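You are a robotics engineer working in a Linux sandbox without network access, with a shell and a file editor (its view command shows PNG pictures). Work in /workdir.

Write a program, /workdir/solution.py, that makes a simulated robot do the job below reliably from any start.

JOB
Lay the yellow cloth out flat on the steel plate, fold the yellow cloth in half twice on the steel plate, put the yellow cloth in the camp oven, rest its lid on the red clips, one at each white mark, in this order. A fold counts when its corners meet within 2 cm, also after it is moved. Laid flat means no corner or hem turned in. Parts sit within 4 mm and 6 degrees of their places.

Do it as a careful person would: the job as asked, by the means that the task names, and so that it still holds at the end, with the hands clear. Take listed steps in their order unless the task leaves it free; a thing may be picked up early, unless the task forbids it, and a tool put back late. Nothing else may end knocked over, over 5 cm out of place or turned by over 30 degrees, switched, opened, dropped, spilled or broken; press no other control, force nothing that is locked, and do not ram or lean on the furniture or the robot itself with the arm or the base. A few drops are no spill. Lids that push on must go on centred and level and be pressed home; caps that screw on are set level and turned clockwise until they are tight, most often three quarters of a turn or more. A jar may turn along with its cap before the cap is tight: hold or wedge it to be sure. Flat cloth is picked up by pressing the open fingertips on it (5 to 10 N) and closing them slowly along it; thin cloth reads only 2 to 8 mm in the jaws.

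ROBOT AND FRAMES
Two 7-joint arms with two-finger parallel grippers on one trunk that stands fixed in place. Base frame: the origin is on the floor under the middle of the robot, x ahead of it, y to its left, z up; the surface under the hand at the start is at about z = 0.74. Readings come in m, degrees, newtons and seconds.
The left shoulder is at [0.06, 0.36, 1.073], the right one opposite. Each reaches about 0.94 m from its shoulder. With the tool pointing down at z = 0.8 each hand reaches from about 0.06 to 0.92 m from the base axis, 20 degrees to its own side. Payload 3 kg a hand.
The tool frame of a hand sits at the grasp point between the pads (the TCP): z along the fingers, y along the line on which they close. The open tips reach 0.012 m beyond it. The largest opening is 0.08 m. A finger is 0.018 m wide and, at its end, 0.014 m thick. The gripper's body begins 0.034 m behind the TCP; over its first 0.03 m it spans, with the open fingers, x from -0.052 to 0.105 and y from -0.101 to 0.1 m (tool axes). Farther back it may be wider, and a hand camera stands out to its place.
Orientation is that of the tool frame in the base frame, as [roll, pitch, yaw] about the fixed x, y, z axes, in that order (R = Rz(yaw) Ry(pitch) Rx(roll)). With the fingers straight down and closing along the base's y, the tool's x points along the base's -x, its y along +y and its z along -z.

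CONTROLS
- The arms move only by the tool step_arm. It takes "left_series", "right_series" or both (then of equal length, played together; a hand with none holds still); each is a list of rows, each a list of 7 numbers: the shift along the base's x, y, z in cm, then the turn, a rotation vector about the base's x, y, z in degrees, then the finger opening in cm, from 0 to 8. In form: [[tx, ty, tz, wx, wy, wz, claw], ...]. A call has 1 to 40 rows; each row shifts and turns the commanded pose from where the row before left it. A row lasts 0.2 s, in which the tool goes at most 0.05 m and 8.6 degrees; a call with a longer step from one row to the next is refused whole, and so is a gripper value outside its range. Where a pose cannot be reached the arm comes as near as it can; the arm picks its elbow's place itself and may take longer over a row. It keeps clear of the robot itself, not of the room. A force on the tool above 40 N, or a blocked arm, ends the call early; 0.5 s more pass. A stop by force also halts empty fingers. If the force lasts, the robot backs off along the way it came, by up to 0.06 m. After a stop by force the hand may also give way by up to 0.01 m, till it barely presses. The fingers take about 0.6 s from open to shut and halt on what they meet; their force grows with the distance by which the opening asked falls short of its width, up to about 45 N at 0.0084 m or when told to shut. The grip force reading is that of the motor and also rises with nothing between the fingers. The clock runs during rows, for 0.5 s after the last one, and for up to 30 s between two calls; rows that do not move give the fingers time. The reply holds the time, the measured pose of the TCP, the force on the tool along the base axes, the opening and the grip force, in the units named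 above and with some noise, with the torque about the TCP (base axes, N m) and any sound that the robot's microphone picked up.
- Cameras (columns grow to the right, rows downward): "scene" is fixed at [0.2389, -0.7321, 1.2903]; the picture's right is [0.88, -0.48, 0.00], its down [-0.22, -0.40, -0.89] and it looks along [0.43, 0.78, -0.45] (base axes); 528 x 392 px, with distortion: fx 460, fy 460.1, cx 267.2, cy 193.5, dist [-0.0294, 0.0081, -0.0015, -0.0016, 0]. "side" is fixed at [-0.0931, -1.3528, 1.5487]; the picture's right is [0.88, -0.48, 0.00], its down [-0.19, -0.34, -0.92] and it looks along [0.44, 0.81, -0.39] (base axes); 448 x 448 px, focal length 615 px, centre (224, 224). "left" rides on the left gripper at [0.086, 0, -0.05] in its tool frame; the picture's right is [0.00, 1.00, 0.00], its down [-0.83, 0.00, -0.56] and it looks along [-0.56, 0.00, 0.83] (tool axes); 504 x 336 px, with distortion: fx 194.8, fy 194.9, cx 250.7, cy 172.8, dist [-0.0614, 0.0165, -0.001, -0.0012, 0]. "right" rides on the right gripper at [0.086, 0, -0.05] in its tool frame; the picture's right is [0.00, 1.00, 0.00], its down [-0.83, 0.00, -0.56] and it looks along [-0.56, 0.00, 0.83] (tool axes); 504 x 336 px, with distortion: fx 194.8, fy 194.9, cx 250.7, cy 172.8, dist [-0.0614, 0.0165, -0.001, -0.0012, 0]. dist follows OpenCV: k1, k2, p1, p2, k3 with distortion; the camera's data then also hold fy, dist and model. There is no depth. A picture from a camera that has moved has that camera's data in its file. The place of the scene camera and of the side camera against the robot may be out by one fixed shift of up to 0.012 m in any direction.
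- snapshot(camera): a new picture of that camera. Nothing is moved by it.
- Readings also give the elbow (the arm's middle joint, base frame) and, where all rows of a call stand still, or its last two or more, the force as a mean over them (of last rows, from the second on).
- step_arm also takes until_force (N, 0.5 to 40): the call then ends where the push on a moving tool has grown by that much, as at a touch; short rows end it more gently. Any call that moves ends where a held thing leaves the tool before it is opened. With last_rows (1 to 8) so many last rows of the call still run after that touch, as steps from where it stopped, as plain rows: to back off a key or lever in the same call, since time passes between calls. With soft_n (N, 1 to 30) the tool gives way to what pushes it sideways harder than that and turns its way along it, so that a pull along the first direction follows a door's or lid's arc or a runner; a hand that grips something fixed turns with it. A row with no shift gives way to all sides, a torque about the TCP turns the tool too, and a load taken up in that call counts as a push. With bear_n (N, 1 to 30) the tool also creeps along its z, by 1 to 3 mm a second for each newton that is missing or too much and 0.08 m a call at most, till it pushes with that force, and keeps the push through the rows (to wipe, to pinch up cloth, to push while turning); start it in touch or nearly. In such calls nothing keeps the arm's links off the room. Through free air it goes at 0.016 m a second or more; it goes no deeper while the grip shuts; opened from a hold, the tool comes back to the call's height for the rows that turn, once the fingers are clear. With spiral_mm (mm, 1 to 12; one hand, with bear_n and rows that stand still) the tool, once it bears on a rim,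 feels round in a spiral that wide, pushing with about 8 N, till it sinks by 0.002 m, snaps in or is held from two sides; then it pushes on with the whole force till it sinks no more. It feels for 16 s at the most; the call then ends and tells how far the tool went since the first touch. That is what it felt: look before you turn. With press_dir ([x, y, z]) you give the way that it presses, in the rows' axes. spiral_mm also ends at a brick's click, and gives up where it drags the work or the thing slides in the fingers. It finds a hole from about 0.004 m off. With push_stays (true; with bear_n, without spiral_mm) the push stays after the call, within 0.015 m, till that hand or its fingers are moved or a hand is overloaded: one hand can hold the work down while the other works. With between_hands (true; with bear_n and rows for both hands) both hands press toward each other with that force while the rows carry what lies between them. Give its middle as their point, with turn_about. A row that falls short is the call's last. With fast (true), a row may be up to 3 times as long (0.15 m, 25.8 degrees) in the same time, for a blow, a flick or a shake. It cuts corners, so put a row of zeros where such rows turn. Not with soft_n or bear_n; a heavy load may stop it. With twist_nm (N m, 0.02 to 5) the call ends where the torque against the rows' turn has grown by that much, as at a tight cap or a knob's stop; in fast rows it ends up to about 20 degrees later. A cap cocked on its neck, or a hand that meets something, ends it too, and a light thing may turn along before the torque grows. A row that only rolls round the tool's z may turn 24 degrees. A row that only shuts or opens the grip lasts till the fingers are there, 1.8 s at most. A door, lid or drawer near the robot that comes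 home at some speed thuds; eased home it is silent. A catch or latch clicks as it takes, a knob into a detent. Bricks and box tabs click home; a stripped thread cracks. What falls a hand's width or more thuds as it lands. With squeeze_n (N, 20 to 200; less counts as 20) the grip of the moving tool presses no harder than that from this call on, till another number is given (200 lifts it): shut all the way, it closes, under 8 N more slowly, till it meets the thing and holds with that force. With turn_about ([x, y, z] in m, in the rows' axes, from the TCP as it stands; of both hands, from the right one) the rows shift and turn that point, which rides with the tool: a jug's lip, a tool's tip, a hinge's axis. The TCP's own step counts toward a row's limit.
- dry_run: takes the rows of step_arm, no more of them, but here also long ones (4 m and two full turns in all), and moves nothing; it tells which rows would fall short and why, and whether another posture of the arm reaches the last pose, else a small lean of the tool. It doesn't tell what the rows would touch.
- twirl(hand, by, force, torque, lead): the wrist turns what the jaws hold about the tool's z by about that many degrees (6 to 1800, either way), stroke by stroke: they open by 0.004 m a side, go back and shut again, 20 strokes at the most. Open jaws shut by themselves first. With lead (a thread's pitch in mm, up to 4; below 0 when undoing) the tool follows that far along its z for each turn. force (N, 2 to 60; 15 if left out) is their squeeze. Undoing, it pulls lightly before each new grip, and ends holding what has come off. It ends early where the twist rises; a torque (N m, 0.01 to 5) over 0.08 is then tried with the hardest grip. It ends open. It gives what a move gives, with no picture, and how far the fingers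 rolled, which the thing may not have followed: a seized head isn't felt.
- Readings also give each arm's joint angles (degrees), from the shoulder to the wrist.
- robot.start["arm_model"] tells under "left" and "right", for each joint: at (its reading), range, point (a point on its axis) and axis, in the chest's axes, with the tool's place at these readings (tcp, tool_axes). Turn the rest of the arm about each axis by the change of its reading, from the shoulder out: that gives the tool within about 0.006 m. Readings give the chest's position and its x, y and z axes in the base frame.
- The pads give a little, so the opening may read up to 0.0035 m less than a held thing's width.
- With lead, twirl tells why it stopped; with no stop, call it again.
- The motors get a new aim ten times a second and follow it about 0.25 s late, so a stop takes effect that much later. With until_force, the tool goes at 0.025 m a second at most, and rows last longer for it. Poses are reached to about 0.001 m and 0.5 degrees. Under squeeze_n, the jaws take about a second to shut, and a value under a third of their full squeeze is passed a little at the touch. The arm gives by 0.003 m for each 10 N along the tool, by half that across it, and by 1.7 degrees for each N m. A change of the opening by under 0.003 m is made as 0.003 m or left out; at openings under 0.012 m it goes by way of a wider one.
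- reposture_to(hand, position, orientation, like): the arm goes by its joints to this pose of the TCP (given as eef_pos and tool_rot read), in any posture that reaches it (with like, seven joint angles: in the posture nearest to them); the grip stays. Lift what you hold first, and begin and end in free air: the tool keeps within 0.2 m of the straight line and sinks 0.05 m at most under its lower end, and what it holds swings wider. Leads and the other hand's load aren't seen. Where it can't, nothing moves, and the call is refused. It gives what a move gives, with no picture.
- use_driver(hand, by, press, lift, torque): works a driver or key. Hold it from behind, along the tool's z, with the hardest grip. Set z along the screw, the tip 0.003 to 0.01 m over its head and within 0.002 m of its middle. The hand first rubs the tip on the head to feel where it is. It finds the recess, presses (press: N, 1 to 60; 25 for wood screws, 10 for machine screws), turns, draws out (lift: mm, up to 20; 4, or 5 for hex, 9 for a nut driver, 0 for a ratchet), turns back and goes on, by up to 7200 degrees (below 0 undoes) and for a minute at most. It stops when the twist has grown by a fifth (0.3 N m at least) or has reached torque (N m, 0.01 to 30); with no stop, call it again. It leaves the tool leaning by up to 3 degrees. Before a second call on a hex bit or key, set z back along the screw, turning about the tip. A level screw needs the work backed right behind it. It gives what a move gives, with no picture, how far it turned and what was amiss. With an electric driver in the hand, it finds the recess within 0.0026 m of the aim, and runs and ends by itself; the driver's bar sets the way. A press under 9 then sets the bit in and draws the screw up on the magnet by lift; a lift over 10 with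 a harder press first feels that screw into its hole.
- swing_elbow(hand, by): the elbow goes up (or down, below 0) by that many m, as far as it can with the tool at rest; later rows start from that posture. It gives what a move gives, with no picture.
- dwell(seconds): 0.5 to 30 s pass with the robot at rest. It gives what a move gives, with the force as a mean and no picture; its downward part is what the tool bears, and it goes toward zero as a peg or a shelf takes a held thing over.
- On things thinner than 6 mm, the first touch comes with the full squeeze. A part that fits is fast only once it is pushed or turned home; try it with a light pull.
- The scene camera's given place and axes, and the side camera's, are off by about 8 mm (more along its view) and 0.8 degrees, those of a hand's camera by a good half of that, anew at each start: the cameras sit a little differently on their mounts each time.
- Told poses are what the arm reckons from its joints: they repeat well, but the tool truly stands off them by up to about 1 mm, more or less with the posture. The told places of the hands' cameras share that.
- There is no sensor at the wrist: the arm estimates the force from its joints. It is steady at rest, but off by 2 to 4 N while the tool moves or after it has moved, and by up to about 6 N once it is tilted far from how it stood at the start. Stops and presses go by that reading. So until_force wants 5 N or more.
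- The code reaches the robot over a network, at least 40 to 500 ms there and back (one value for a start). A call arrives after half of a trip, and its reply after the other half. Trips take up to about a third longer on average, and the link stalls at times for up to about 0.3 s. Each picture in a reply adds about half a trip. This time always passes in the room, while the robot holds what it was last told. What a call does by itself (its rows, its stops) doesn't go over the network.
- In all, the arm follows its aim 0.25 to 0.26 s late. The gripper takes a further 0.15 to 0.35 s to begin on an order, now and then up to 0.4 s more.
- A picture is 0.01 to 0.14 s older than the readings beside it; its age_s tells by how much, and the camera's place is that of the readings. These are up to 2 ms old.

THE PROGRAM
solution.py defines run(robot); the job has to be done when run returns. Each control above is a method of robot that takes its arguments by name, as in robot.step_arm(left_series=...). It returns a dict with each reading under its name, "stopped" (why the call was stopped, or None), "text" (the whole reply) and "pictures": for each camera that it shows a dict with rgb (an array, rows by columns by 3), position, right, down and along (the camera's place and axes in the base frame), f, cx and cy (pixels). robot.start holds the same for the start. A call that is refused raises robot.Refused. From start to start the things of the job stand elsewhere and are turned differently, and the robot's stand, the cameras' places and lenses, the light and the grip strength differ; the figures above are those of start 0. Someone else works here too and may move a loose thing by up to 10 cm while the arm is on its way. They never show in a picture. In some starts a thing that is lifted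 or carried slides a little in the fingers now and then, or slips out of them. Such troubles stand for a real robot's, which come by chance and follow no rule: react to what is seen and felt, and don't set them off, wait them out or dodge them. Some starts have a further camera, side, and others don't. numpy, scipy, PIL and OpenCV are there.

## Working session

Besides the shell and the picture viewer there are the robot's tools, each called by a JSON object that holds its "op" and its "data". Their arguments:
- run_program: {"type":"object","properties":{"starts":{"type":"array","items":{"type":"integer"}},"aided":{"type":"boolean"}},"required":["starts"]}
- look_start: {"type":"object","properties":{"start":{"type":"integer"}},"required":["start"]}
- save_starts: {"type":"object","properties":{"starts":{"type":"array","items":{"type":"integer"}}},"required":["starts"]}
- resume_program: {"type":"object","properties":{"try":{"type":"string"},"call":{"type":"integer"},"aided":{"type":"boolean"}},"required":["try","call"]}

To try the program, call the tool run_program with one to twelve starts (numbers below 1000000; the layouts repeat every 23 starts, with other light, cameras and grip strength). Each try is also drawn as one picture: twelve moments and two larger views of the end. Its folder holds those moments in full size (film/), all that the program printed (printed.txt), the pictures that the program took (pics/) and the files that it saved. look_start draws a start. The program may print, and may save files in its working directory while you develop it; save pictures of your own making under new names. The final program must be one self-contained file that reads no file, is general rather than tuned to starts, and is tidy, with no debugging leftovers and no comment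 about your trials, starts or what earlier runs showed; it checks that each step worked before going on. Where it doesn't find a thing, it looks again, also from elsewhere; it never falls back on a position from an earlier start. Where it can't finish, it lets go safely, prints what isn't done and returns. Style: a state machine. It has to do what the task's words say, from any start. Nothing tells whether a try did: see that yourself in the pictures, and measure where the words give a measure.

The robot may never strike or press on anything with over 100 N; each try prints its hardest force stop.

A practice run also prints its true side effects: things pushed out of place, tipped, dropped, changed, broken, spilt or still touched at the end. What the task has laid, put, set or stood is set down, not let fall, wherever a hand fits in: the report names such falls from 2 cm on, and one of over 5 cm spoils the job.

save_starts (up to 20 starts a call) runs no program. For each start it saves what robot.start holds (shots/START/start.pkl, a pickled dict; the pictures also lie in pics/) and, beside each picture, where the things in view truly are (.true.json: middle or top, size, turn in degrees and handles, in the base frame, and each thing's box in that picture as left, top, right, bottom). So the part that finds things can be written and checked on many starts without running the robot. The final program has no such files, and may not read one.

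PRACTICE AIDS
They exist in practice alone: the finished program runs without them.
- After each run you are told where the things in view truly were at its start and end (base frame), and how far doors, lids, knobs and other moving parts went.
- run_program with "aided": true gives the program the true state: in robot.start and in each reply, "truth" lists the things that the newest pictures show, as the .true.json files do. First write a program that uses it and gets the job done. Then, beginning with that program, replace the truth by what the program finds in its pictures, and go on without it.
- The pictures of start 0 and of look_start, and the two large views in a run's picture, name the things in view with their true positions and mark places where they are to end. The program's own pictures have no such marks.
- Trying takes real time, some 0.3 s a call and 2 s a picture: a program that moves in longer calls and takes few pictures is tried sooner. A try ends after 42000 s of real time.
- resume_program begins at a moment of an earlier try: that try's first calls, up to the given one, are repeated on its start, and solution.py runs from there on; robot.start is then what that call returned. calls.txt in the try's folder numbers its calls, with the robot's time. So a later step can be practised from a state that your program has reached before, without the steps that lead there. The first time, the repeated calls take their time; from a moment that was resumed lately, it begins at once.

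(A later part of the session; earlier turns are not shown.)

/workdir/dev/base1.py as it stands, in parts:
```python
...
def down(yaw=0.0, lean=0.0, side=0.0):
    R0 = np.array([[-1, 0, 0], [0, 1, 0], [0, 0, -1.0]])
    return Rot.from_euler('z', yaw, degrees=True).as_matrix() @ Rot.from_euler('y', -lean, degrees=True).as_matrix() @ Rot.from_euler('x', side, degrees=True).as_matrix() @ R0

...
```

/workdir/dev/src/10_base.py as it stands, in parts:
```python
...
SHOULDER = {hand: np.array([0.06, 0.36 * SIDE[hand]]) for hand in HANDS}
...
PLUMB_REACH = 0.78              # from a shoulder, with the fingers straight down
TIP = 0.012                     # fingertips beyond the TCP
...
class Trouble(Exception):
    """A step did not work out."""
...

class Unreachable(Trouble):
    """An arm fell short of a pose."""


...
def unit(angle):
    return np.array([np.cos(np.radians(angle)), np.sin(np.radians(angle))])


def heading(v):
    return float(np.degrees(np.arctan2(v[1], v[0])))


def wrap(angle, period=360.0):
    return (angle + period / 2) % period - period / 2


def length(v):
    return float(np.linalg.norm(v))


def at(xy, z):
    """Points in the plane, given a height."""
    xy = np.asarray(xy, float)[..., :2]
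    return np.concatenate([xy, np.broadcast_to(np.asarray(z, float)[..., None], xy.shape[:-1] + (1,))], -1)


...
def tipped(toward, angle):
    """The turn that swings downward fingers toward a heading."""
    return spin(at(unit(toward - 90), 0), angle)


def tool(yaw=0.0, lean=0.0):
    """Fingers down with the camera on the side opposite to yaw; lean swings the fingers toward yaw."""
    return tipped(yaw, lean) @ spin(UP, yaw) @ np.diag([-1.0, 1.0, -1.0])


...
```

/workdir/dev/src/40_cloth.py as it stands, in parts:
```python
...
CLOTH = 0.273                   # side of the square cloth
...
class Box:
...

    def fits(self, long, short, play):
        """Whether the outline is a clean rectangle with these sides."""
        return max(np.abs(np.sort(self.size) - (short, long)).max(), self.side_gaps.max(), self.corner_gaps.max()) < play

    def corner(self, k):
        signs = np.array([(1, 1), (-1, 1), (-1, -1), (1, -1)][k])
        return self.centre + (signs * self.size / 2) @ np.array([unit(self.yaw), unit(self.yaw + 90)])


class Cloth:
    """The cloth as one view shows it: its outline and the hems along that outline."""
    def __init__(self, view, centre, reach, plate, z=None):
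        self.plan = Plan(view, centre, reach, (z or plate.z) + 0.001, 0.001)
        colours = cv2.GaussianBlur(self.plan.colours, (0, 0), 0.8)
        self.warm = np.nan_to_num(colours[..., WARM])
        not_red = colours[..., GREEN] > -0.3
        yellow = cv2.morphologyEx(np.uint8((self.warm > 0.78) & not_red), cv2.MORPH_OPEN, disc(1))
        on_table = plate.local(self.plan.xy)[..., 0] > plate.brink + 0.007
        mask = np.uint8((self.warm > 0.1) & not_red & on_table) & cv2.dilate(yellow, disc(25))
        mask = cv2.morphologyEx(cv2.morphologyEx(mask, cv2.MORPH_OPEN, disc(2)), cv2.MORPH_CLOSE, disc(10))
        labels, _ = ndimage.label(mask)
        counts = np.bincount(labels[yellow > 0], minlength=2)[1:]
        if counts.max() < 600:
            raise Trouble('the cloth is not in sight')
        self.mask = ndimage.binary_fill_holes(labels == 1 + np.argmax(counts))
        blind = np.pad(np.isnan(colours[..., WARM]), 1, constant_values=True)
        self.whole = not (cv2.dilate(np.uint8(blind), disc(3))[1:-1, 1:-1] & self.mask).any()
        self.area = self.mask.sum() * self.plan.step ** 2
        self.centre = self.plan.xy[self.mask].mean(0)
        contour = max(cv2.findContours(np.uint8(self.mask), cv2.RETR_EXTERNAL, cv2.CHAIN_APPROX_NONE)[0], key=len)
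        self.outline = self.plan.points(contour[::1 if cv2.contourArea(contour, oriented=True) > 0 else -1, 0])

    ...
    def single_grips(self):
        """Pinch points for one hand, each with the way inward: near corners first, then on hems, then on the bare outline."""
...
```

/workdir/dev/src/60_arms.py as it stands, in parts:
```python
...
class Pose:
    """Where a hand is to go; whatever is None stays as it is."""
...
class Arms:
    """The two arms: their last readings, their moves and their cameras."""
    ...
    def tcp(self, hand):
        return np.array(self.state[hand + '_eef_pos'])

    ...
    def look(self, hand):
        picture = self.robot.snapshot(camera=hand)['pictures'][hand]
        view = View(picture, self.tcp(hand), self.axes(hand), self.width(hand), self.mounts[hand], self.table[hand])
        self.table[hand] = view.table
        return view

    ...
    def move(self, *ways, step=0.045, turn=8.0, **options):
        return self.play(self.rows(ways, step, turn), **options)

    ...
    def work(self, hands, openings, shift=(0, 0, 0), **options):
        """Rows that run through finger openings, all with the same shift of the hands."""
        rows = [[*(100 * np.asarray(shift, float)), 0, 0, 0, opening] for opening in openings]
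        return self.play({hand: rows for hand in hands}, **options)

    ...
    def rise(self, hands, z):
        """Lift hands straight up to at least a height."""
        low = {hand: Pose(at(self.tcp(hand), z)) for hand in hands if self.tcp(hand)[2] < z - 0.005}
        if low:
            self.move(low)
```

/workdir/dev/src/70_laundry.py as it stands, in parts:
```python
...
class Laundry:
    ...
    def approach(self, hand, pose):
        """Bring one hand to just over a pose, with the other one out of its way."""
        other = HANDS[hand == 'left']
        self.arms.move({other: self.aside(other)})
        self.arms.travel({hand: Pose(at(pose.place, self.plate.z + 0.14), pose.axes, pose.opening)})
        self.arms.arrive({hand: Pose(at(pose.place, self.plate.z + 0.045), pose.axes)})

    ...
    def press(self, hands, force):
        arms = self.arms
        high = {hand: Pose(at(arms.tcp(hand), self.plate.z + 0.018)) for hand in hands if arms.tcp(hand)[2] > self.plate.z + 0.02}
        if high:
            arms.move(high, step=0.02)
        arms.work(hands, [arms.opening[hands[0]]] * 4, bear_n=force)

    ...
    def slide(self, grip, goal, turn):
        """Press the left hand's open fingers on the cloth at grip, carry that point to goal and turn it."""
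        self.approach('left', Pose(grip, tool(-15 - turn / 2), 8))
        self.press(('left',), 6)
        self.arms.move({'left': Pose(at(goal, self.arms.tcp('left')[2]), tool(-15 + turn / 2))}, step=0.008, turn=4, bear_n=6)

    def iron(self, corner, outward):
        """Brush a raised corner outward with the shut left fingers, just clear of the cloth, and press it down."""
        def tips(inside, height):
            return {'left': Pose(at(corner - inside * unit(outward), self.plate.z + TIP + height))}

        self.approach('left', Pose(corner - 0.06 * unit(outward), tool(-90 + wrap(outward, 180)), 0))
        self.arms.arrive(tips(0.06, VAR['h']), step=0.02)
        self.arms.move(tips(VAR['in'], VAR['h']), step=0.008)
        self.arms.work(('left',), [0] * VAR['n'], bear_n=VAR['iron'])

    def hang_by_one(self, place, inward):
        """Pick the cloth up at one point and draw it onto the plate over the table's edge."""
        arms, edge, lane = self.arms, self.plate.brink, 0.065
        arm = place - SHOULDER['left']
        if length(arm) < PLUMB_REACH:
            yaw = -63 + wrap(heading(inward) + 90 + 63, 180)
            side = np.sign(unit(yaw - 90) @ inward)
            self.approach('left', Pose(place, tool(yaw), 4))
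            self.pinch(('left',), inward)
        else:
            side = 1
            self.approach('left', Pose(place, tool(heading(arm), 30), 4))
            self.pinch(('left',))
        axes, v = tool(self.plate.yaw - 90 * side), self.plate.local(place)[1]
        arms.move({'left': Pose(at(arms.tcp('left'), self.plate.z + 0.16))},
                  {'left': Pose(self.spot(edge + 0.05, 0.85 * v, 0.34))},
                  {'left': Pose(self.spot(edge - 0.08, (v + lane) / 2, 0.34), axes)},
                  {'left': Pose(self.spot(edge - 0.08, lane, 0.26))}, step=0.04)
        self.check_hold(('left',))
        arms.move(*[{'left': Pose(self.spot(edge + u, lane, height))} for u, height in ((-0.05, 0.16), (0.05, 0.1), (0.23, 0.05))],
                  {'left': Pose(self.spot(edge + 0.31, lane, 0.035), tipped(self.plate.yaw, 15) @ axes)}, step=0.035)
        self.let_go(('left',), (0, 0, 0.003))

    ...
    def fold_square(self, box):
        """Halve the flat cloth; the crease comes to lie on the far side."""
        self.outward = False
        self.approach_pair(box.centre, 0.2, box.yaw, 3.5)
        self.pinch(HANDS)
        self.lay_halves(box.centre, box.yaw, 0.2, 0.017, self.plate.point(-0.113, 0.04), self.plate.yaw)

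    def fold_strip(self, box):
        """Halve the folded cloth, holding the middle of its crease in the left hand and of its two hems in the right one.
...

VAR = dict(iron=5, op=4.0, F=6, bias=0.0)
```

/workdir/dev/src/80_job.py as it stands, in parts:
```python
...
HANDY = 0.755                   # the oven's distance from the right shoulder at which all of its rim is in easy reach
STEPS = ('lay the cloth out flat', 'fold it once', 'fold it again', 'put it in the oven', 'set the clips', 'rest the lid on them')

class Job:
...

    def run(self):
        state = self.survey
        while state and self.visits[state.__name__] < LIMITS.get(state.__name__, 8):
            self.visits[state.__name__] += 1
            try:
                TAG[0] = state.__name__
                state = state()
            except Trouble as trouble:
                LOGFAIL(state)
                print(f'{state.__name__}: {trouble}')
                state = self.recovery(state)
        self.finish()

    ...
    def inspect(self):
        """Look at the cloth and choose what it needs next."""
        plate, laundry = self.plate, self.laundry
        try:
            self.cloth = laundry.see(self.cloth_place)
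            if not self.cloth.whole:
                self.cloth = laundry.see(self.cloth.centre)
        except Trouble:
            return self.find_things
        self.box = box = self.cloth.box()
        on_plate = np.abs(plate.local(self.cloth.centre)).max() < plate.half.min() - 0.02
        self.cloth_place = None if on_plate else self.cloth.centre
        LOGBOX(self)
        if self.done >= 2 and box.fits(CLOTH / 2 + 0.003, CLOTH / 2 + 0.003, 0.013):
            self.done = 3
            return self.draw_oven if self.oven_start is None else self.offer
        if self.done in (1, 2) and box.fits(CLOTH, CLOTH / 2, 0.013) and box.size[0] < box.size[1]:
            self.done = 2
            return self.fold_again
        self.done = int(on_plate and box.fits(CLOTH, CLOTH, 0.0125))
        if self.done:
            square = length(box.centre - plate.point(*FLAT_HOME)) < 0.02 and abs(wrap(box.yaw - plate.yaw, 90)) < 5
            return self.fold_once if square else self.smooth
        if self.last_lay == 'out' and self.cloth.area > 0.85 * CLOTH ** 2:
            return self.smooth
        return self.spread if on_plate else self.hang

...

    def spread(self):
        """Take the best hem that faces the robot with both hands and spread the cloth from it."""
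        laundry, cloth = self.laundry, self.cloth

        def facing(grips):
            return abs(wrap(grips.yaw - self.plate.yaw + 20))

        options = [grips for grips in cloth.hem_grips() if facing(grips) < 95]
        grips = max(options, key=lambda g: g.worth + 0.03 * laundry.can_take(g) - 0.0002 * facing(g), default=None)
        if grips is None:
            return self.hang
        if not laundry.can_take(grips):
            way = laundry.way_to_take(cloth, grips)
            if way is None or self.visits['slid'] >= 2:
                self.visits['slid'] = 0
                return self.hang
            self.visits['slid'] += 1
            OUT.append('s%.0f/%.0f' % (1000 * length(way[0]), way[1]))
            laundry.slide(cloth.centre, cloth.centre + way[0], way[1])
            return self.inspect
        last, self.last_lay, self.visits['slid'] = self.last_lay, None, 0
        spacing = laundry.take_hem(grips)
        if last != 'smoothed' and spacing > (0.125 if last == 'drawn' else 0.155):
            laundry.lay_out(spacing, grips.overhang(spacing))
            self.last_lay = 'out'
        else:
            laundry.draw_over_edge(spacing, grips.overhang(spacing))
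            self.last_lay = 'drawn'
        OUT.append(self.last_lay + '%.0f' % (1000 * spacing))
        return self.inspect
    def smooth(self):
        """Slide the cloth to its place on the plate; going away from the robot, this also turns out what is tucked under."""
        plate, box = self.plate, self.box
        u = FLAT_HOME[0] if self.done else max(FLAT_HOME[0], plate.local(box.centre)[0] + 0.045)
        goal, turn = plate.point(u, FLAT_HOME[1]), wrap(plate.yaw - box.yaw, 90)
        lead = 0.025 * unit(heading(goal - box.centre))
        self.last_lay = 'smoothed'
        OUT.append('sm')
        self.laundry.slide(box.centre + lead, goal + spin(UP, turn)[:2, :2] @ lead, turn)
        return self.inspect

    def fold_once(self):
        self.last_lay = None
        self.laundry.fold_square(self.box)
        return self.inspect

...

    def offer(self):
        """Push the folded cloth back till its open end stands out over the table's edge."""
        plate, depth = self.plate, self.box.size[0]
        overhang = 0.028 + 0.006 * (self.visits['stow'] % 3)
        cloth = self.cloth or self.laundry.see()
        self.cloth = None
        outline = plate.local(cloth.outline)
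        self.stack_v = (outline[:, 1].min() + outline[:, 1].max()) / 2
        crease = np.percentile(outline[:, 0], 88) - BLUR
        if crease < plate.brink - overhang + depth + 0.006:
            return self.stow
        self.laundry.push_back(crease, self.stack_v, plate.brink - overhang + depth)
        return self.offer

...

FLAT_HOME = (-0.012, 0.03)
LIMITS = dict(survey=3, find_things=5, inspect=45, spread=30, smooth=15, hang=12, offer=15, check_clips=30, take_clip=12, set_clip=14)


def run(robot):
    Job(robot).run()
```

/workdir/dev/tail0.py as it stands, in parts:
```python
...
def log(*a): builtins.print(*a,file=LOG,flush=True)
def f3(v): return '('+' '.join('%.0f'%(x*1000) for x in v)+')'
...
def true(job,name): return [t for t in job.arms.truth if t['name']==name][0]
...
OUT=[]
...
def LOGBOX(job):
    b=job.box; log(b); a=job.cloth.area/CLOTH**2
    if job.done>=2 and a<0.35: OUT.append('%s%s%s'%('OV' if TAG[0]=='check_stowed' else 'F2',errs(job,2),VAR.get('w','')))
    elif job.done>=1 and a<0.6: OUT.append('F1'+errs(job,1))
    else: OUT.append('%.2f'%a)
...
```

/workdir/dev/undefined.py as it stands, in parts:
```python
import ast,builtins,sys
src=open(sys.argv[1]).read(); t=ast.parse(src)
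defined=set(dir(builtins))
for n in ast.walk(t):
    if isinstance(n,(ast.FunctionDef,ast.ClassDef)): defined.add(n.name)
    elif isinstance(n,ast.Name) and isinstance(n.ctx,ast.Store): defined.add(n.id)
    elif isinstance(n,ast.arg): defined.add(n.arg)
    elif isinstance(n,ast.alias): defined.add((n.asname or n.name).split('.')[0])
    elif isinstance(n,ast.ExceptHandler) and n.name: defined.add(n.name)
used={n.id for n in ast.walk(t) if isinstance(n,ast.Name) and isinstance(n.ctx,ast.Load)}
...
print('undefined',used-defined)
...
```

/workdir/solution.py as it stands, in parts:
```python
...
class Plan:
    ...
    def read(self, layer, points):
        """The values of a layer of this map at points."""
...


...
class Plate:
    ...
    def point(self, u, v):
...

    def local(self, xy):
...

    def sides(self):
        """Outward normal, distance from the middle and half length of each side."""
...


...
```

View /tmp/c.png

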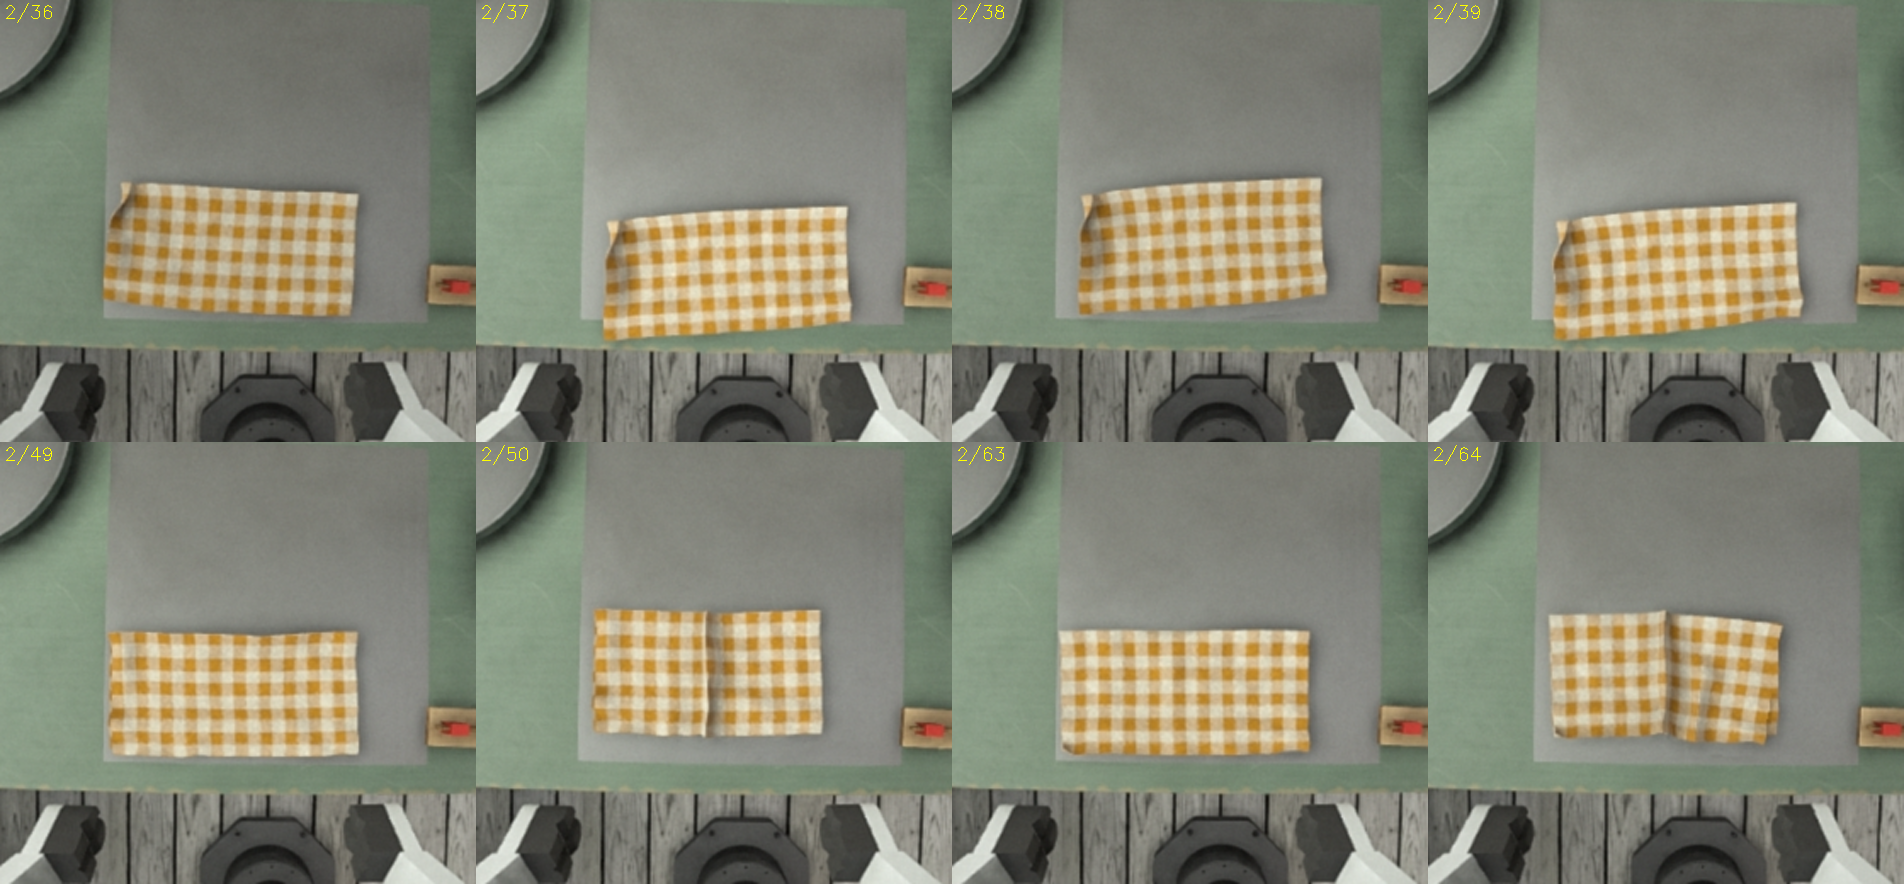

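```bash
cd /workdir/dev; python3 - <<'E'
import re
def sub(f,a,b,n=1):
    s=open(f).read(); assert s.count(a)>=1,(f,a); open(f,'w').write(s.replace(a,b) if n==0 else s.replace(a,b,n))
def between(f,a,b,new):
    s=open(f).read(); i=s.index(a); j=s.index(b,i); open(f,'w').write(s[:i]+new+s[j:])
B,C,A,L,J='src/10_base.py','src/40_cloth.py','src/60_arms.py','src/70_laundry.py','src/80_job.py'
sub(B,'''class Unreachable(Trouble):''','''class Unseen(Trouble):
    """A thing is not in the picture."""


class Unreachable(Trouble):''')
sub(C,"raise Trouble('the cloth is not in sight')","raise Unseen('the cloth is not in sight')")
between(C,"    def fits(","    def corner(",'''    def fits(self, long, short, play, corner_play):
        """Whether the outline is a rectangle with these sides."""
        return (np.abs(np.sort(self.size) - (short, long)).max() < 0.012
                and (self.side_gaps < play).all() and (self.corner_gaps < corner_play).all())

    def diagonal(self, k):
        """The way out over a corner."""
        return unit(self.yaw + 45 + 90 * k)

''')
sub(A,'''        if low:
            self.move(low)
''','''        if low:
            with suppress(Unreachable):
                self.move(low)
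        if any(self.tcp(hand)[2] < z - 0.04 for hand in low):
            raise Unreachable('a hand does not get clear')
''')
between(L,"    def iron(","    def hang_by_one(",'''    def corner_heights(self, box):
        """How high each corner stands, from how its outline shifts between two views to either side of this one."""
        arms, middle, aside, tips = self.arms, self.arms.tcp('left'), 0.13, []
        for side in (1, -1):
            arms.move({'left': Pose(middle + at(side * aside * unit(self.plate.yaw + 90), 0))}, {'left': Pose()}, {'left': Pose()})
            view = arms.look('left')
            outline = Cloth(view, box.centre, 0.2, self.plate).outline
            tips.append([((outline - box.centre) @ box.diagonal(k)).max() for k in range(4)])
        return np.subtract(*tips) * (-1, -1, 1, 1) * (view.place[2] - self.plate.z) / (np.sqrt(2) * aside)

    def iron(self, corner, outward):
        """Brush a raised corner outward with the shut left fingers, just clear of the cloth, and press it down."""
        arms, arm = self.arms, corner - SHOULDER['left']
        yaw = heading(arm) + (90 if heading(arm) > -12 and length(arm) > 0.72 else -90)
        axes = tipped(heading(arm), np.interp(length(arm), (0.77, 0.85), (0, 18))) @ tool(yaw)

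        def tips(inside):
            return corner - inside * outward - TIP * axes[:2, 2]

        self.approach('left', Pose(tips(0.06), axes, 0))
        self.press(('left',), 4)
        clear = arms.tcp('left')[2] + 0.004
        arms.move({'left': Pose(at(arms.tcp('left'), clear))}, {'left': Pose(at(tips(0.014), clear))}, step=0.008)
        arms.work(('left',), [0] * 5, bear_n=8)

''')
sub(L,"VAR = dict(iron=5, op=4.0,","VAR = dict(op=4.0,")
between(J,"STEPS = (","    def run(self):",'''FLAT_HOME = (-0.012, 0.03)      # the flat cloth's place on the plate
IRON_HOME = (-0.052, 0.055)     # and where the left hand reaches all of its corners
STEPS = ('lay the cloth out flat', 'fold it once', 'fold it again', 'put it in the oven', 'set the clips', 'rest the lid on them')
# How often a state may be entered, if not the usual number of times
USUAL_LIMIT = 10
LIMITS = dict(survey=3, find_things=6, inspect=90, spread=50, smooth=30, hang=15, check_corners=20, iron=15,
              offer=20, check_clips=30, take_clip=12, set_clip=14)


class Job:
    """The state machine. Each state is a method that does one thing and returns the next state."""

    def __init__(self, robot):
        self.arms = Arms(robot)
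        self.plate = self.laundry = self.fitter = self.views = None
        self.done = 0               # how many of the STEPS
        self.visits = Counter()
        self.cloth = self.box = self.cloth_place = self.stack_v = None
        self.last_lay = None        # how the cloth came to lie: 'drawn', 'out', 'smoothed' or 'folded'
        self.misses = self.slides = 0
        self.raised, self.ironed = [], Counter()
        self.oven = self.oven_start = self.rail = self.lid_place = None
        self.grip = self.mark = None

''')
sub(J,"LIMITS.get(state.__name__, 8)","LIMITS.get(state.__name__, USUAL_LIMIT)")
between(J,"FLAT_HOME = (-0.012, 0.03)\nLIMITS","def run(robot)","")
between(J,"        except Trouble:\n            return self.find_things","    def spread(self):",'''        except Unseen:
            return self.find_things
        self.box = box = self.cloth.box()
        on_plate = np.abs(plate.local(self.cloth.centre)).max() < plate.half.min() - 0.02
        self.cloth_place = None if on_plate else self.cloth.centre
        LOGBOX(self)
        if self.done >= 2 and box.fits(CLOTH / 2 + 0.003, CLOTH / 2 + 0.003, 0.013, 0.013):
            self.done = 3
            return self.draw_oven if self.oven_start is None else self.offer
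        if self.done in (1, 2) and box.size[0] < box.size[1] and box.fits(CLOTH, CLOTH / 2, 0.017, (0.016, 0.01, 0.01, 0.016)):
            self.done = 2
            return self.fold_again
        self.done, share = 0, self.cloth.area / CLOTH ** 2
        if not on_plate:
            return self.hang
        if box.fits(CLOTH, CLOTH, 0.0125, 0.025):
            home = length(box.centre - plate.point(*FLAT_HOME)) < 0.02 and abs(wrap(box.yaw - plate.yaw, 90)) < 5
            return self.check_corners if home else self.smooth
        if self.last_lay == 'out' and share > 0.85:
            return self.smooth
        return self.unfold if self.last_lay and share < 0.57 else self.spread

    def hang(self):
        """Draw the cloth out by one point."""
        def fit(grip):
            u = self.plate.local(grip[0])[0]
            return length(grip[0] - SHOULDER['left']) < PLUMB_REACH and u > self.plate.brink + 0.03

        grips = sorted(self.cloth.single_grips(), key=fit, reverse=True)
        self.last_lay, self.slides, self.misses = None, 0, self.misses + 1
        self.laundry.hang_by_one(*grips[(self.misses - 1) % len(grips)])
        self.misses, self.cloth_place = 0, None
        return self.inspect

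    def unfold(self):
        """Lift the top layer by its middle, so that a doubled cloth falls open."""
        self.last_lay = None
        OUT.append('unfold')
        self.laundry.hang_by_one(self.cloth.centre, unit(self.plate.yaw))
        return self.inspect

''')
between(J,"            if way is None or self.visits['slid']","            OUT.append('s%","""            if way is None or self.slides >= 2:
                return self.hang
            self.slides += 1
""")
sub(J,"""        last, self.last_lay, self.visits['slid'] = self.last_lay, None, 0
""","""        last, self.last_lay, self.slides, self.ironed = self.last_lay, None, 0, Counter()
""")
sub(J,"u = FLAT_HOME[0] if self.done else max(FLAT_HOME[0], plate.local(box.centre)[0] + 0.045)","u = max(FLAT_HOME[0], plate.local(box.centre)[0] + 0.045) if self.last_lay == 'out' else FLAT_HOME[0]")
between(J,"    def fold_once(self):","    def offer(self):",'''    def check_corners(self):
        """The cloth is flat if no corner stands up or is turned in."""
        heights, gaps = self.laundry.corner_heights(self.box), self.box.corner_gaps
        LOGEARS(self, heights, gaps)
        self.raised = [k for k in range(4) if (heights[k] > 0.009 or gaps[k] > 0.007) and not self.ironed[k]
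                       or heights[k] > 0.014 and self.ironed[k] < 2]
        if self.raised:
            return self.iron
        if heights.max() > 0.016 or gaps.max() > 0.0095:
            self.last_lay = 'smoothed'
            return self.spread
        self.done = 1
        return self.fold_once

    def iron(self):
        box = self.box
        if any(length(box.corner(k) - SHOULDER['left']) > 0.86 for k in self.raised):
            goal = self.plate.point(*IRON_HOME)
            self.laundry.slide(box.centre, goal, 0)
            box.centre = goal
        for k in self.raised:
            self.ironed[k] += 1
            self.laundry.iron(box.corner(k), box.diagonal(k))
        return self.inspect

    def fold_once(self):
        self.last_lay = 'folded'
        self.laundry.fold_square(self.box)
        return self.inspect

    def fold_again(self):
        self.laundry.fold_strip(self.box)
        return self.inspect

''')
E
cat >> tail0.py <<'E'
def LOGEARS(job,h,g):
    try:
        T=np.array(true(job,'yellow cloth')['own_corners']); b=job.box
        T=np.array([T[np.argmin(np.linalg.norm(T[:,:2]-b.corner(k),axis=1))]-at(b.corner(k),0.741) for k in range(4)])
        log('ears',f3(h),'gaps',f3(g),'true z',f3(T[:,2]),'d',f3(np.linalg.norm(T,axis=1))); OUT.append('E'+f3(np.linalg.norm(T,axis=1)))
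    except IndexError: OUT.append('E?')
E
./mk.sh tail0.py exp26.py; python3 undefined.py ../solution.py
```

```text
undefined set()
unused {'clipstate', 'handpic', 'restore', 'pop', 'scene'}
```

{"op": "run_program", "data": {"starts": [3,4,5,6,7,8,9,10], "aided": true}}

```text
start 3: the program ran to its end; ended at 2319 s after 1634 calls; force stops 1, the hardest at 40 N; side effects: ov clip2 is still touched; picture: runs/068_start3/film.png
truly, at the start (base frame, m): yellow cloth middle [0.676, 0.537, 0.759], its own corners [[0.671, 0.546, 0.741], [0.682, 0.451, 0.746], [0.697, 0.456, 0.763], [0.602, 0.611, 0.741]], 29% lying open; steel plate top [0.765, 0.085, 0.74], turned -90.0 degrees; oven top [0.815, -0.189, 0.766], turned -96.0 degrees; camp oven middle [0.815, -0.189, 0.786], turned -96.0 degrees; rim clip middle [0.605, -0.122, 0.76], turned -89.0 degrees; rim clip middle [0.606, -0.176, 0.76], turned -89.0 degrees; rim clip middle [0.607, -0.23, 0.76], turned -89.0 degrees; rim clip middle [0.608, -0.284, 0.76], turned -89.0 degrees; rim clip middle [0.609, -0.338, 0.76], turned -89.0 degrees; camp oven lid middle [0.929, 0.452, 0.766], turned -105.0 degrees; clip board middle [0.607, -0.23, 0.752], turned -89.0 degrees
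truly, at the end (base frame, m): yellow cloth middle [0.813, -0.213, 0.77], its own corners [[0.769, -0.285, 0.772], [0.775, -0.292, 0.771], [0.782, -0.305, 0.768], [0.784, -0.305, 0.767]], 27% lying open; steel plate top [0.765, 0.085, 0.74], turned -90.0 degrees; oven top [0.798, -0.191, 0.766], turned -95.0 degrees; camp oven middle [0.798, -0.191, 0.786], turned -95.0 degrees; rim clip middle [0.606, -0.121, 0.76], turned -89.0 degrees; rim clip middle [0.607, -0.175, 0.76], turned -89.0 degrees; rim clip middle [0.574, -0.154, 0.971], turned -90.0 degrees; rim clip middle [0.914, -0.242, 0.827], turned -113.0 degrees; rim clip middle [0.849, -0.383, 0.746], turned -90.0 degrees; camp oven lid middle [0.929, 0.452, 0.766], turned -105.0 degrees; clip board middle [0.608, -0.229, 0.752], turned -89.0 degrees
done 4

start 4: the program ran to its end; ended at 1187 s after 681 calls; force stops 0; side effects: none; picture: runs/068_start4/film.png
truly, at the start (base frame, m): yellow cloth middle [0.676, 0.537, 0.759], its own corners [[0.671, 0.546, 0.741], [0.682, 0.451, 0.746], [0.697, 0.456, 0.763], [0.602, 0.611, 0.741]], 29% lying open; steel plate top [0.765, 0.085, 0.74], turned -90.0 degrees; oven top [0.817, -0.262, 0.766], turned -92.0 degrees; camp oven middle [0.817, -0.262, 0.786], turned -92.0 degrees; rim clip middle [0.608, -0.129, 0.76], turned -91.0 degrees; rim clip middle [0.607, -0.183, 0.76], turned -91.0 degrees; rim clip middle [0.606, -0.237, 0.76], turned -91.0 degrees; rim clip middle [0.605, -0.291, 0.76], turned -91.0 degrees; rim clip middle [0.605, -0.345, 0.76], turned -91.0 degrees; camp oven lid middle [0.921, 0.429, 0.766], turned -89.0 degrees; clip board middle [0.606, -0.237, 0.752], turned -91.0 degrees
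truly, at the end (base frame, m): yellow cloth middle [0.714, 0.173, 0.746], its own corners [[0.541, 0.193, 0.741], [0.634, 0.095, 0.743], [0.9, 0.134, 0.741], [0.658, 0.173, 0.744]], 46% lying open; steel plate top [0.765, 0.085, 0.74], turned -90.0 degrees; oven top [0.817, -0.262, 0.766], turned -92.0 degrees; camp oven middle [0.817, -0.262, 0.786], turned -92.0 degrees; rim clip middle [0.608, -0.129, 0.76], turned -91.0 degrees; rim clip middle [0.607, -0.183, 0.76], turned -91.0 degrees; rim clip middle [0.606, -0.237, 0.76], turned -91.0 degrees; rim clip middle [0.605, -0.291, 0.76], turned -91.0 degrees; rim clip middle [0.605, -0.345, 0.76], turned -91.0 degrees; camp oven lid middle [0.921, 0.429, 0.766], turned -89.0 degrees; clip board middle [0.606, -0.237, 0.752], turned -91.0 degrees
done 0

start 5: the program ran to its end; ended at 2882 s after 1621 calls; force stops 13, the hardest at 62 N; side effects: none; picture: runs/068_start5/film.png
truly, at the start (base frame, m): yellow cloth middle [0.676, 0.537, 0.759], its own corners [[0.672, 0.545, 0.741], [0.682, 0.451, 0.746], [0.697, 0.455, 0.763], [0.602, 0.611, 0.741]], 29% lying open; steel plate top [0.765, 0.085, 0.74], turned -90.0 degrees; oven top [0.831, -0.255, 0.766], turned -93.0 degrees; camp oven middle [0.831, -0.255, 0.786], turned -93.0 degrees; rim clip middle [0.596, -0.112, 0.76], turned -91.0 degrees; rim clip middle [0.594, -0.166, 0.76], turned -91.0 degrees; rim clip middle [0.593, -0.22, 0.76], turned -91.0 degrees; rim clip middle [0.592, -0.274, 0.76], turned -91.0 degrees; rim clip middle [0.591, -0.328, 0.76], turned -91.0 degrees; camp oven lid middle [0.936, 0.443, 0.766], turned -82.0 degrees; clip board middle [0.593, -0.22, 0.752], turned -91.0 degrees
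truly, at the end (base frame, m): yellow cloth middle [0.826, -0.288, 0.771], its own corners [[0.792, -0.368, 0.773], [0.783, -0.375, 0.769], [0.784, -0.376, 0.767], [0.783, -0.352, 0.788]], 27% lying open; steel plate top [0.765, 0.085, 0.74], turned -90.0 degrees; oven top [0.812, -0.265, 0.766], turned -105.0 degrees; camp oven middle [0.812, -0.265, 0.786], turned -105.0 degrees; rim clip middle [0.596, -0.112, 0.76], turned -91.0 degrees; rim clip middle [0.594, -0.166, 0.76], turned -91.0 degrees; rim clip middle [0.907, -0.181, 0.827], turned -54.0 degrees; rim clip middle [0.917, -0.335, 0.827], turned -121.0 degrees; rim clip middle [0.607, -0.237, 0.758], turned 3.0 degrees; camp oven lid middle [0.936, 0.443, 0.766], turned -82.0 degrees; clip board middle [0.593, -0.22, 0.752], turned -91.0 degrees
done 4

start 6: the program ran to its end; ended at 1897 s after 1098 calls; force stops 52, the hardest at 62 N; side effects: ov cloth on the floor; picture: runs/068_start6/film.png
truly, at the start (base frame, m): yellow cloth middle [0.676, 0.537, 0.759], its own corners [[0.672, 0.545, 0.741], [0.682, 0.451, 0.746], [0.697, 0.455, 0.763], [0.602, 0.611, 0.741]], 29% lying open; steel plate top [0.765, 0.085, 0.74], turned -90.0 degrees; oven top [0.829, -0.26, 0.766], turned -94.0 degrees; camp oven middle [0.829, -0.26, 0.786], turned -94.0 degrees; rim clip middle [0.601, -0.122, 0.76], turned -90.0 degrees; rim clip middle [0.601, -0.176, 0.76], turned -90.0 degrees; rim clip middle [0.602, -0.23, 0.76], turned -90.0 degrees; rim clip middle [0.602, -0.284, 0.76], turned -90.0 degrees; rim clip middle [0.602, -0.338, 0.76], turned -90.0 degrees; camp oven lid middle [0.935, 0.426, 0.766], turned -94.0 degrees; clip board middle [0.602, -0.23, 0.752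], turned -90.0 degrees
truly, at the end (base frame, m): yellow cloth middle [0.482, 0.199, 0.009], its own corners [[0.603, 0.31, 0.007], [0.519, 0.285, 0.01], [0.351, 0.115, 0.013], [0.39, 0.19, 0.001]], 38% lying open; steel plate top [0.765, 0.085, 0.74], turned -90.0 degrees; oven top [0.812, -0.268, 0.766], turned -105.0 degrees; camp oven middle [0.812, -0.268, 0.786], turned -105.0 degrees; rim clip middle [0.601, -0.122, 0.76], turned -90.0 degrees; rim clip middle [0.601, -0.176, 0.76], turned -90.0 degrees; rim clip middle [0.602, -0.23, 0.76], turned -90.0 degrees; rim clip middle [0.602, -0.284, 0.76], turned -90.0 degrees; rim clip middle [0.602, -0.338, 0.76], turned -90.0 degrees; camp oven lid middle [0.935, 0.426, 0.766], turned -94.0 degrees; clip board middle [0.602, -0.23, 0.752], turned -90.0 degrees
done 0

start 7: the program ran to its end; ended at 1105 s after 1276 calls; force stops 2, the hardest at 45 N; side effects: ov clip4 is still touched; picture: runs/068_start7/film.png
truly, at the start (base frame, m): yellow cloth middle [0.676, 0.537, 0.759], its own corners [[0.672, 0.545, 0.741], [0.682, 0.451, 0.746], [0.697, 0.455, 0.763], [0.602, 0.611, 0.741]], 29% lying open; steel plate top [0.765, 0.085, 0.74], turned -90.0 degrees; oven top [0.83, -0.256, 0.766], turned -88.0 degrees; camp oven middle [0.83, -0.256, 0.786], turned -88.0 degrees; rim clip middle [0.595, -0.131, 0.76], turned -89.0 degrees; rim clip middle [0.596, -0.185, 0.76], turned -89.0 degrees; rim clip middle [0.597, -0.239, 0.76], turned -89.0 degrees; rim clip middle [0.598, -0.293, 0.76], turned -89.0 degrees; rim clip middle [0.6, -0.347, 0.76], turned -89.0 degrees; camp oven lid middle [0.923, 0.426, 0.766], turned -86.0 degrees; clip board middle [0.597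, -0.239, 0.752], turned -89.0 degrees
truly, at the end (base frame, m): yellow cloth middle [0.824, -0.279, 0.77], its own corners [[0.776, -0.35, 0.773], [0.786, -0.359, 0.772], [0.785, -0.368, 0.771], [0.791, -0.352, 0.767]], 27% lying open; steel plate top [0.765, 0.085, 0.74], turned -90.0 degrees; oven top [0.805, -0.257, 0.766], turned -101.0 degrees; camp oven middle [0.805, -0.257, 0.786], turned -101.0 degrees; rim clip middle [0.595, -0.131, 0.76], turned -89.0 degrees; rim clip middle [0.596, -0.185, 0.76], turned -89.0 degrees; rim clip middle [0.597, -0.239, 0.76], turned -89.0 degrees; rim clip middle [0.598, -0.293, 0.76], turned -89.0 degrees; rim clip middle [0.573, -0.155, 0.973], turned -90.0 degrees; camp oven lid middle [0.923, 0.426, 0.766], turned -86.0 degrees; clip board middle [0.597, -0.239, 0.752], turned -89.0 degrees
done 4

start 8: the program ran to its end; ended at 1722 s after 908 calls; force stops 1, the hardest at 46 N; side effects: none; picture: runs/068_start8/film.png
truly, at the start (base frame, m): yellow cloth middle [0.676, 0.537, 0.759], its own corners [[0.672, 0.545, 0.741], [0.682, 0.451, 0.746], [0.697, 0.455, 0.763], [0.602, 0.611, 0.741]], 29% lying open; steel plate top [0.765, 0.085, 0.74], turned -90.0 degrees; oven top [0.834, -0.254, 0.766], turned -85.0 degrees; camp oven middle [0.834, -0.254, 0.786], turned -85.0 degrees; rim clip middle [0.625, -0.132, 0.76], turned -99.0 degrees; rim clip middle [0.617, -0.186, 0.76], turned -99.0 degrees; rim clip middle [0.608, -0.239, 0.76], turned -99.0 degrees; rim clip middle [0.6, -0.292, 0.76], turned -99.0 degrees; rim clip middle [0.591, -0.346, 0.76], turned -99.0 degrees; camp oven lid middle [0.902, 0.465, 0.766], turned -94.0 degrees; clip board middle [0.608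, -0.239, 0.752], turned -99.0 degrees
truly, at the end (base frame, m): yellow cloth middle [0.666, 0.128, 0.744], its own corners [[0.617, 0.275, 0.746], [0.629, 0.27, 0.745], [0.59, -0.006, 0.741], [0.589, 0.003, 0.749]], 49% lying open; steel plate top [0.765, 0.085, 0.74], turned -90.0 degrees; oven top [0.834, -0.254, 0.766], turned -85.0 degrees; camp oven middle [0.834, -0.254, 0.786], turned -85.0 degrees; rim clip middle [0.625, -0.132, 0.76], turned -99.0 degrees; rim clip middle [0.617, -0.186, 0.76], turned -99.0 degrees; rim clip middle [0.608, -0.239, 0.76], turned -99.0 degrees; rim clip middle [0.6, -0.292, 0.76], turned -99.0 degrees; rim clip middle [0.591, -0.346, 0.76], turned -99.0 degrees; camp oven lid middle [0.902, 0.465, 0.766], turned -94.0 degrees; clip board middle [0.608, -0.239, 0.752], turned -99.0 degrees
done 2

start 9: the program ran to its end; ended at 912 s after 503 calls; force stops 3, the hardest at 45 N; side effects: none; picture: runs/068_start9/film.png
truly, at the start (base frame, m): yellow cloth middle [0.676, 0.537, 0.759], its own corners [[0.671, 0.546, 0.741], [0.682, 0.451, 0.746], [0.697, 0.456, 0.763], [0.602, 0.611, 0.741]], 29% lying open; steel plate top [0.765, 0.085, 0.74], turned -90.0 degrees; oven top [0.806, -0.208, 0.766], turned -90.0 degrees; camp oven middle [0.806, -0.208, 0.786], turned -90.0 degrees; rim clip middle [0.608, -0.117, 0.76], turned -93.0 degrees; rim clip middle [0.605, -0.171, 0.76], turned -93.0 degrees; rim clip middle [0.602, -0.225, 0.76], turned -93.0 degrees; rim clip middle [0.599, -0.279, 0.76], turned -93.0 degrees; rim clip middle [0.596, -0.333, 0.76], turned -93.0 degrees; camp oven lid middle [0.945, 0.444, 0.766], turned -86.0 degrees; clip board middle [0.602, -0.225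, 0.752], turned -93.0 degrees
truly, at the end (base frame, m): yellow cloth middle [0.662, 0.127, 0.743], its own corners [[0.616, 0.275, 0.742], [0.584, 0.001, 0.746], [0.589, -0.009, 0.744], [0.609, 0.266, 0.741]], 51% lying open; steel plate top [0.765, 0.085, 0.74], turned -90.0 degrees; oven top [0.806, -0.208, 0.766], turned -90.0 degrees; camp oven middle [0.806, -0.208, 0.786], turned -90.0 degrees; rim clip middle [0.608, -0.117, 0.76], turned -93.0 degrees; rim clip middle [0.605, -0.171, 0.76], turned -93.0 degrees; rim clip middle [0.602, -0.225, 0.76], turned -93.0 degrees; rim clip middle [0.599, -0.279, 0.76], turned -93.0 degrees; rim clip middle [0.596, -0.333, 0.76], turned -93.0 degrees; camp oven lid middle [0.945, 0.444, 0.766], turned -86.0 degrees; clip board middle [0.602, -0.225, 0.752], turned -93.0 degrees
done 2

start 10: the program ran to its end; ended at 678 s after 471 calls; force stops 0; side effects: none; picture: runs/068_start10/film.png
truly, at the start (base frame, m): yellow cloth middle [0.676, 0.537, 0.759], its own corners [[0.672, 0.545, 0.741], [0.682, 0.451, 0.746], [0.697, 0.455, 0.763], [0.602, 0.611, 0.741]], 29% lying open; steel plate top [0.765, 0.085, 0.74], turned -90.0 degrees; oven top [0.812, -0.21, 0.766], turned -86.0 degrees; camp oven middle [0.812, -0.21, 0.786], turned -86.0 degrees; rim clip middle [0.613, -0.129, 0.76], turned -90.0 degrees; rim clip middle [0.613, -0.183, 0.76], turned -90.0 degrees; rim clip middle [0.613, -0.237, 0.76], turned -90.0 degrees; rim clip middle [0.613, -0.291, 0.76], turned -90.0 degrees; rim clip middle [0.613, -0.345, 0.76], turned -90.0 degrees; camp oven lid middle [0.922, 0.451, 0.766], turned -77.0 degrees; clip board middle [0.613, -0.237, 0.752], turned -90.0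 degrees
truly, at the end (base frame, m): yellow cloth middle [0.81, -0.238, 0.771], its own corners [[0.765, -0.311, 0.773], [0.783, -0.322, 0.77], [0.784, -0.33, 0.769], [0.776, -0.328, 0.767]], 27% lying open; steel plate top [0.765, 0.085, 0.74], turned -90.0 degrees; camp oven middle [0.791, -0.217, 0.786], turned -99.0 degrees; rim clip middle [0.665, -0.238, 0.827], turned -80.0 degrees; rim clip middle [0.771, -0.342, 0.827], turned 171.0 degrees; camp oven lid middle [0.792, -0.217, 0.855], turned -99.0 degrees; clip board middle [0.613, -0.237, 0.752], turned -90.0 degrees
done 6
```

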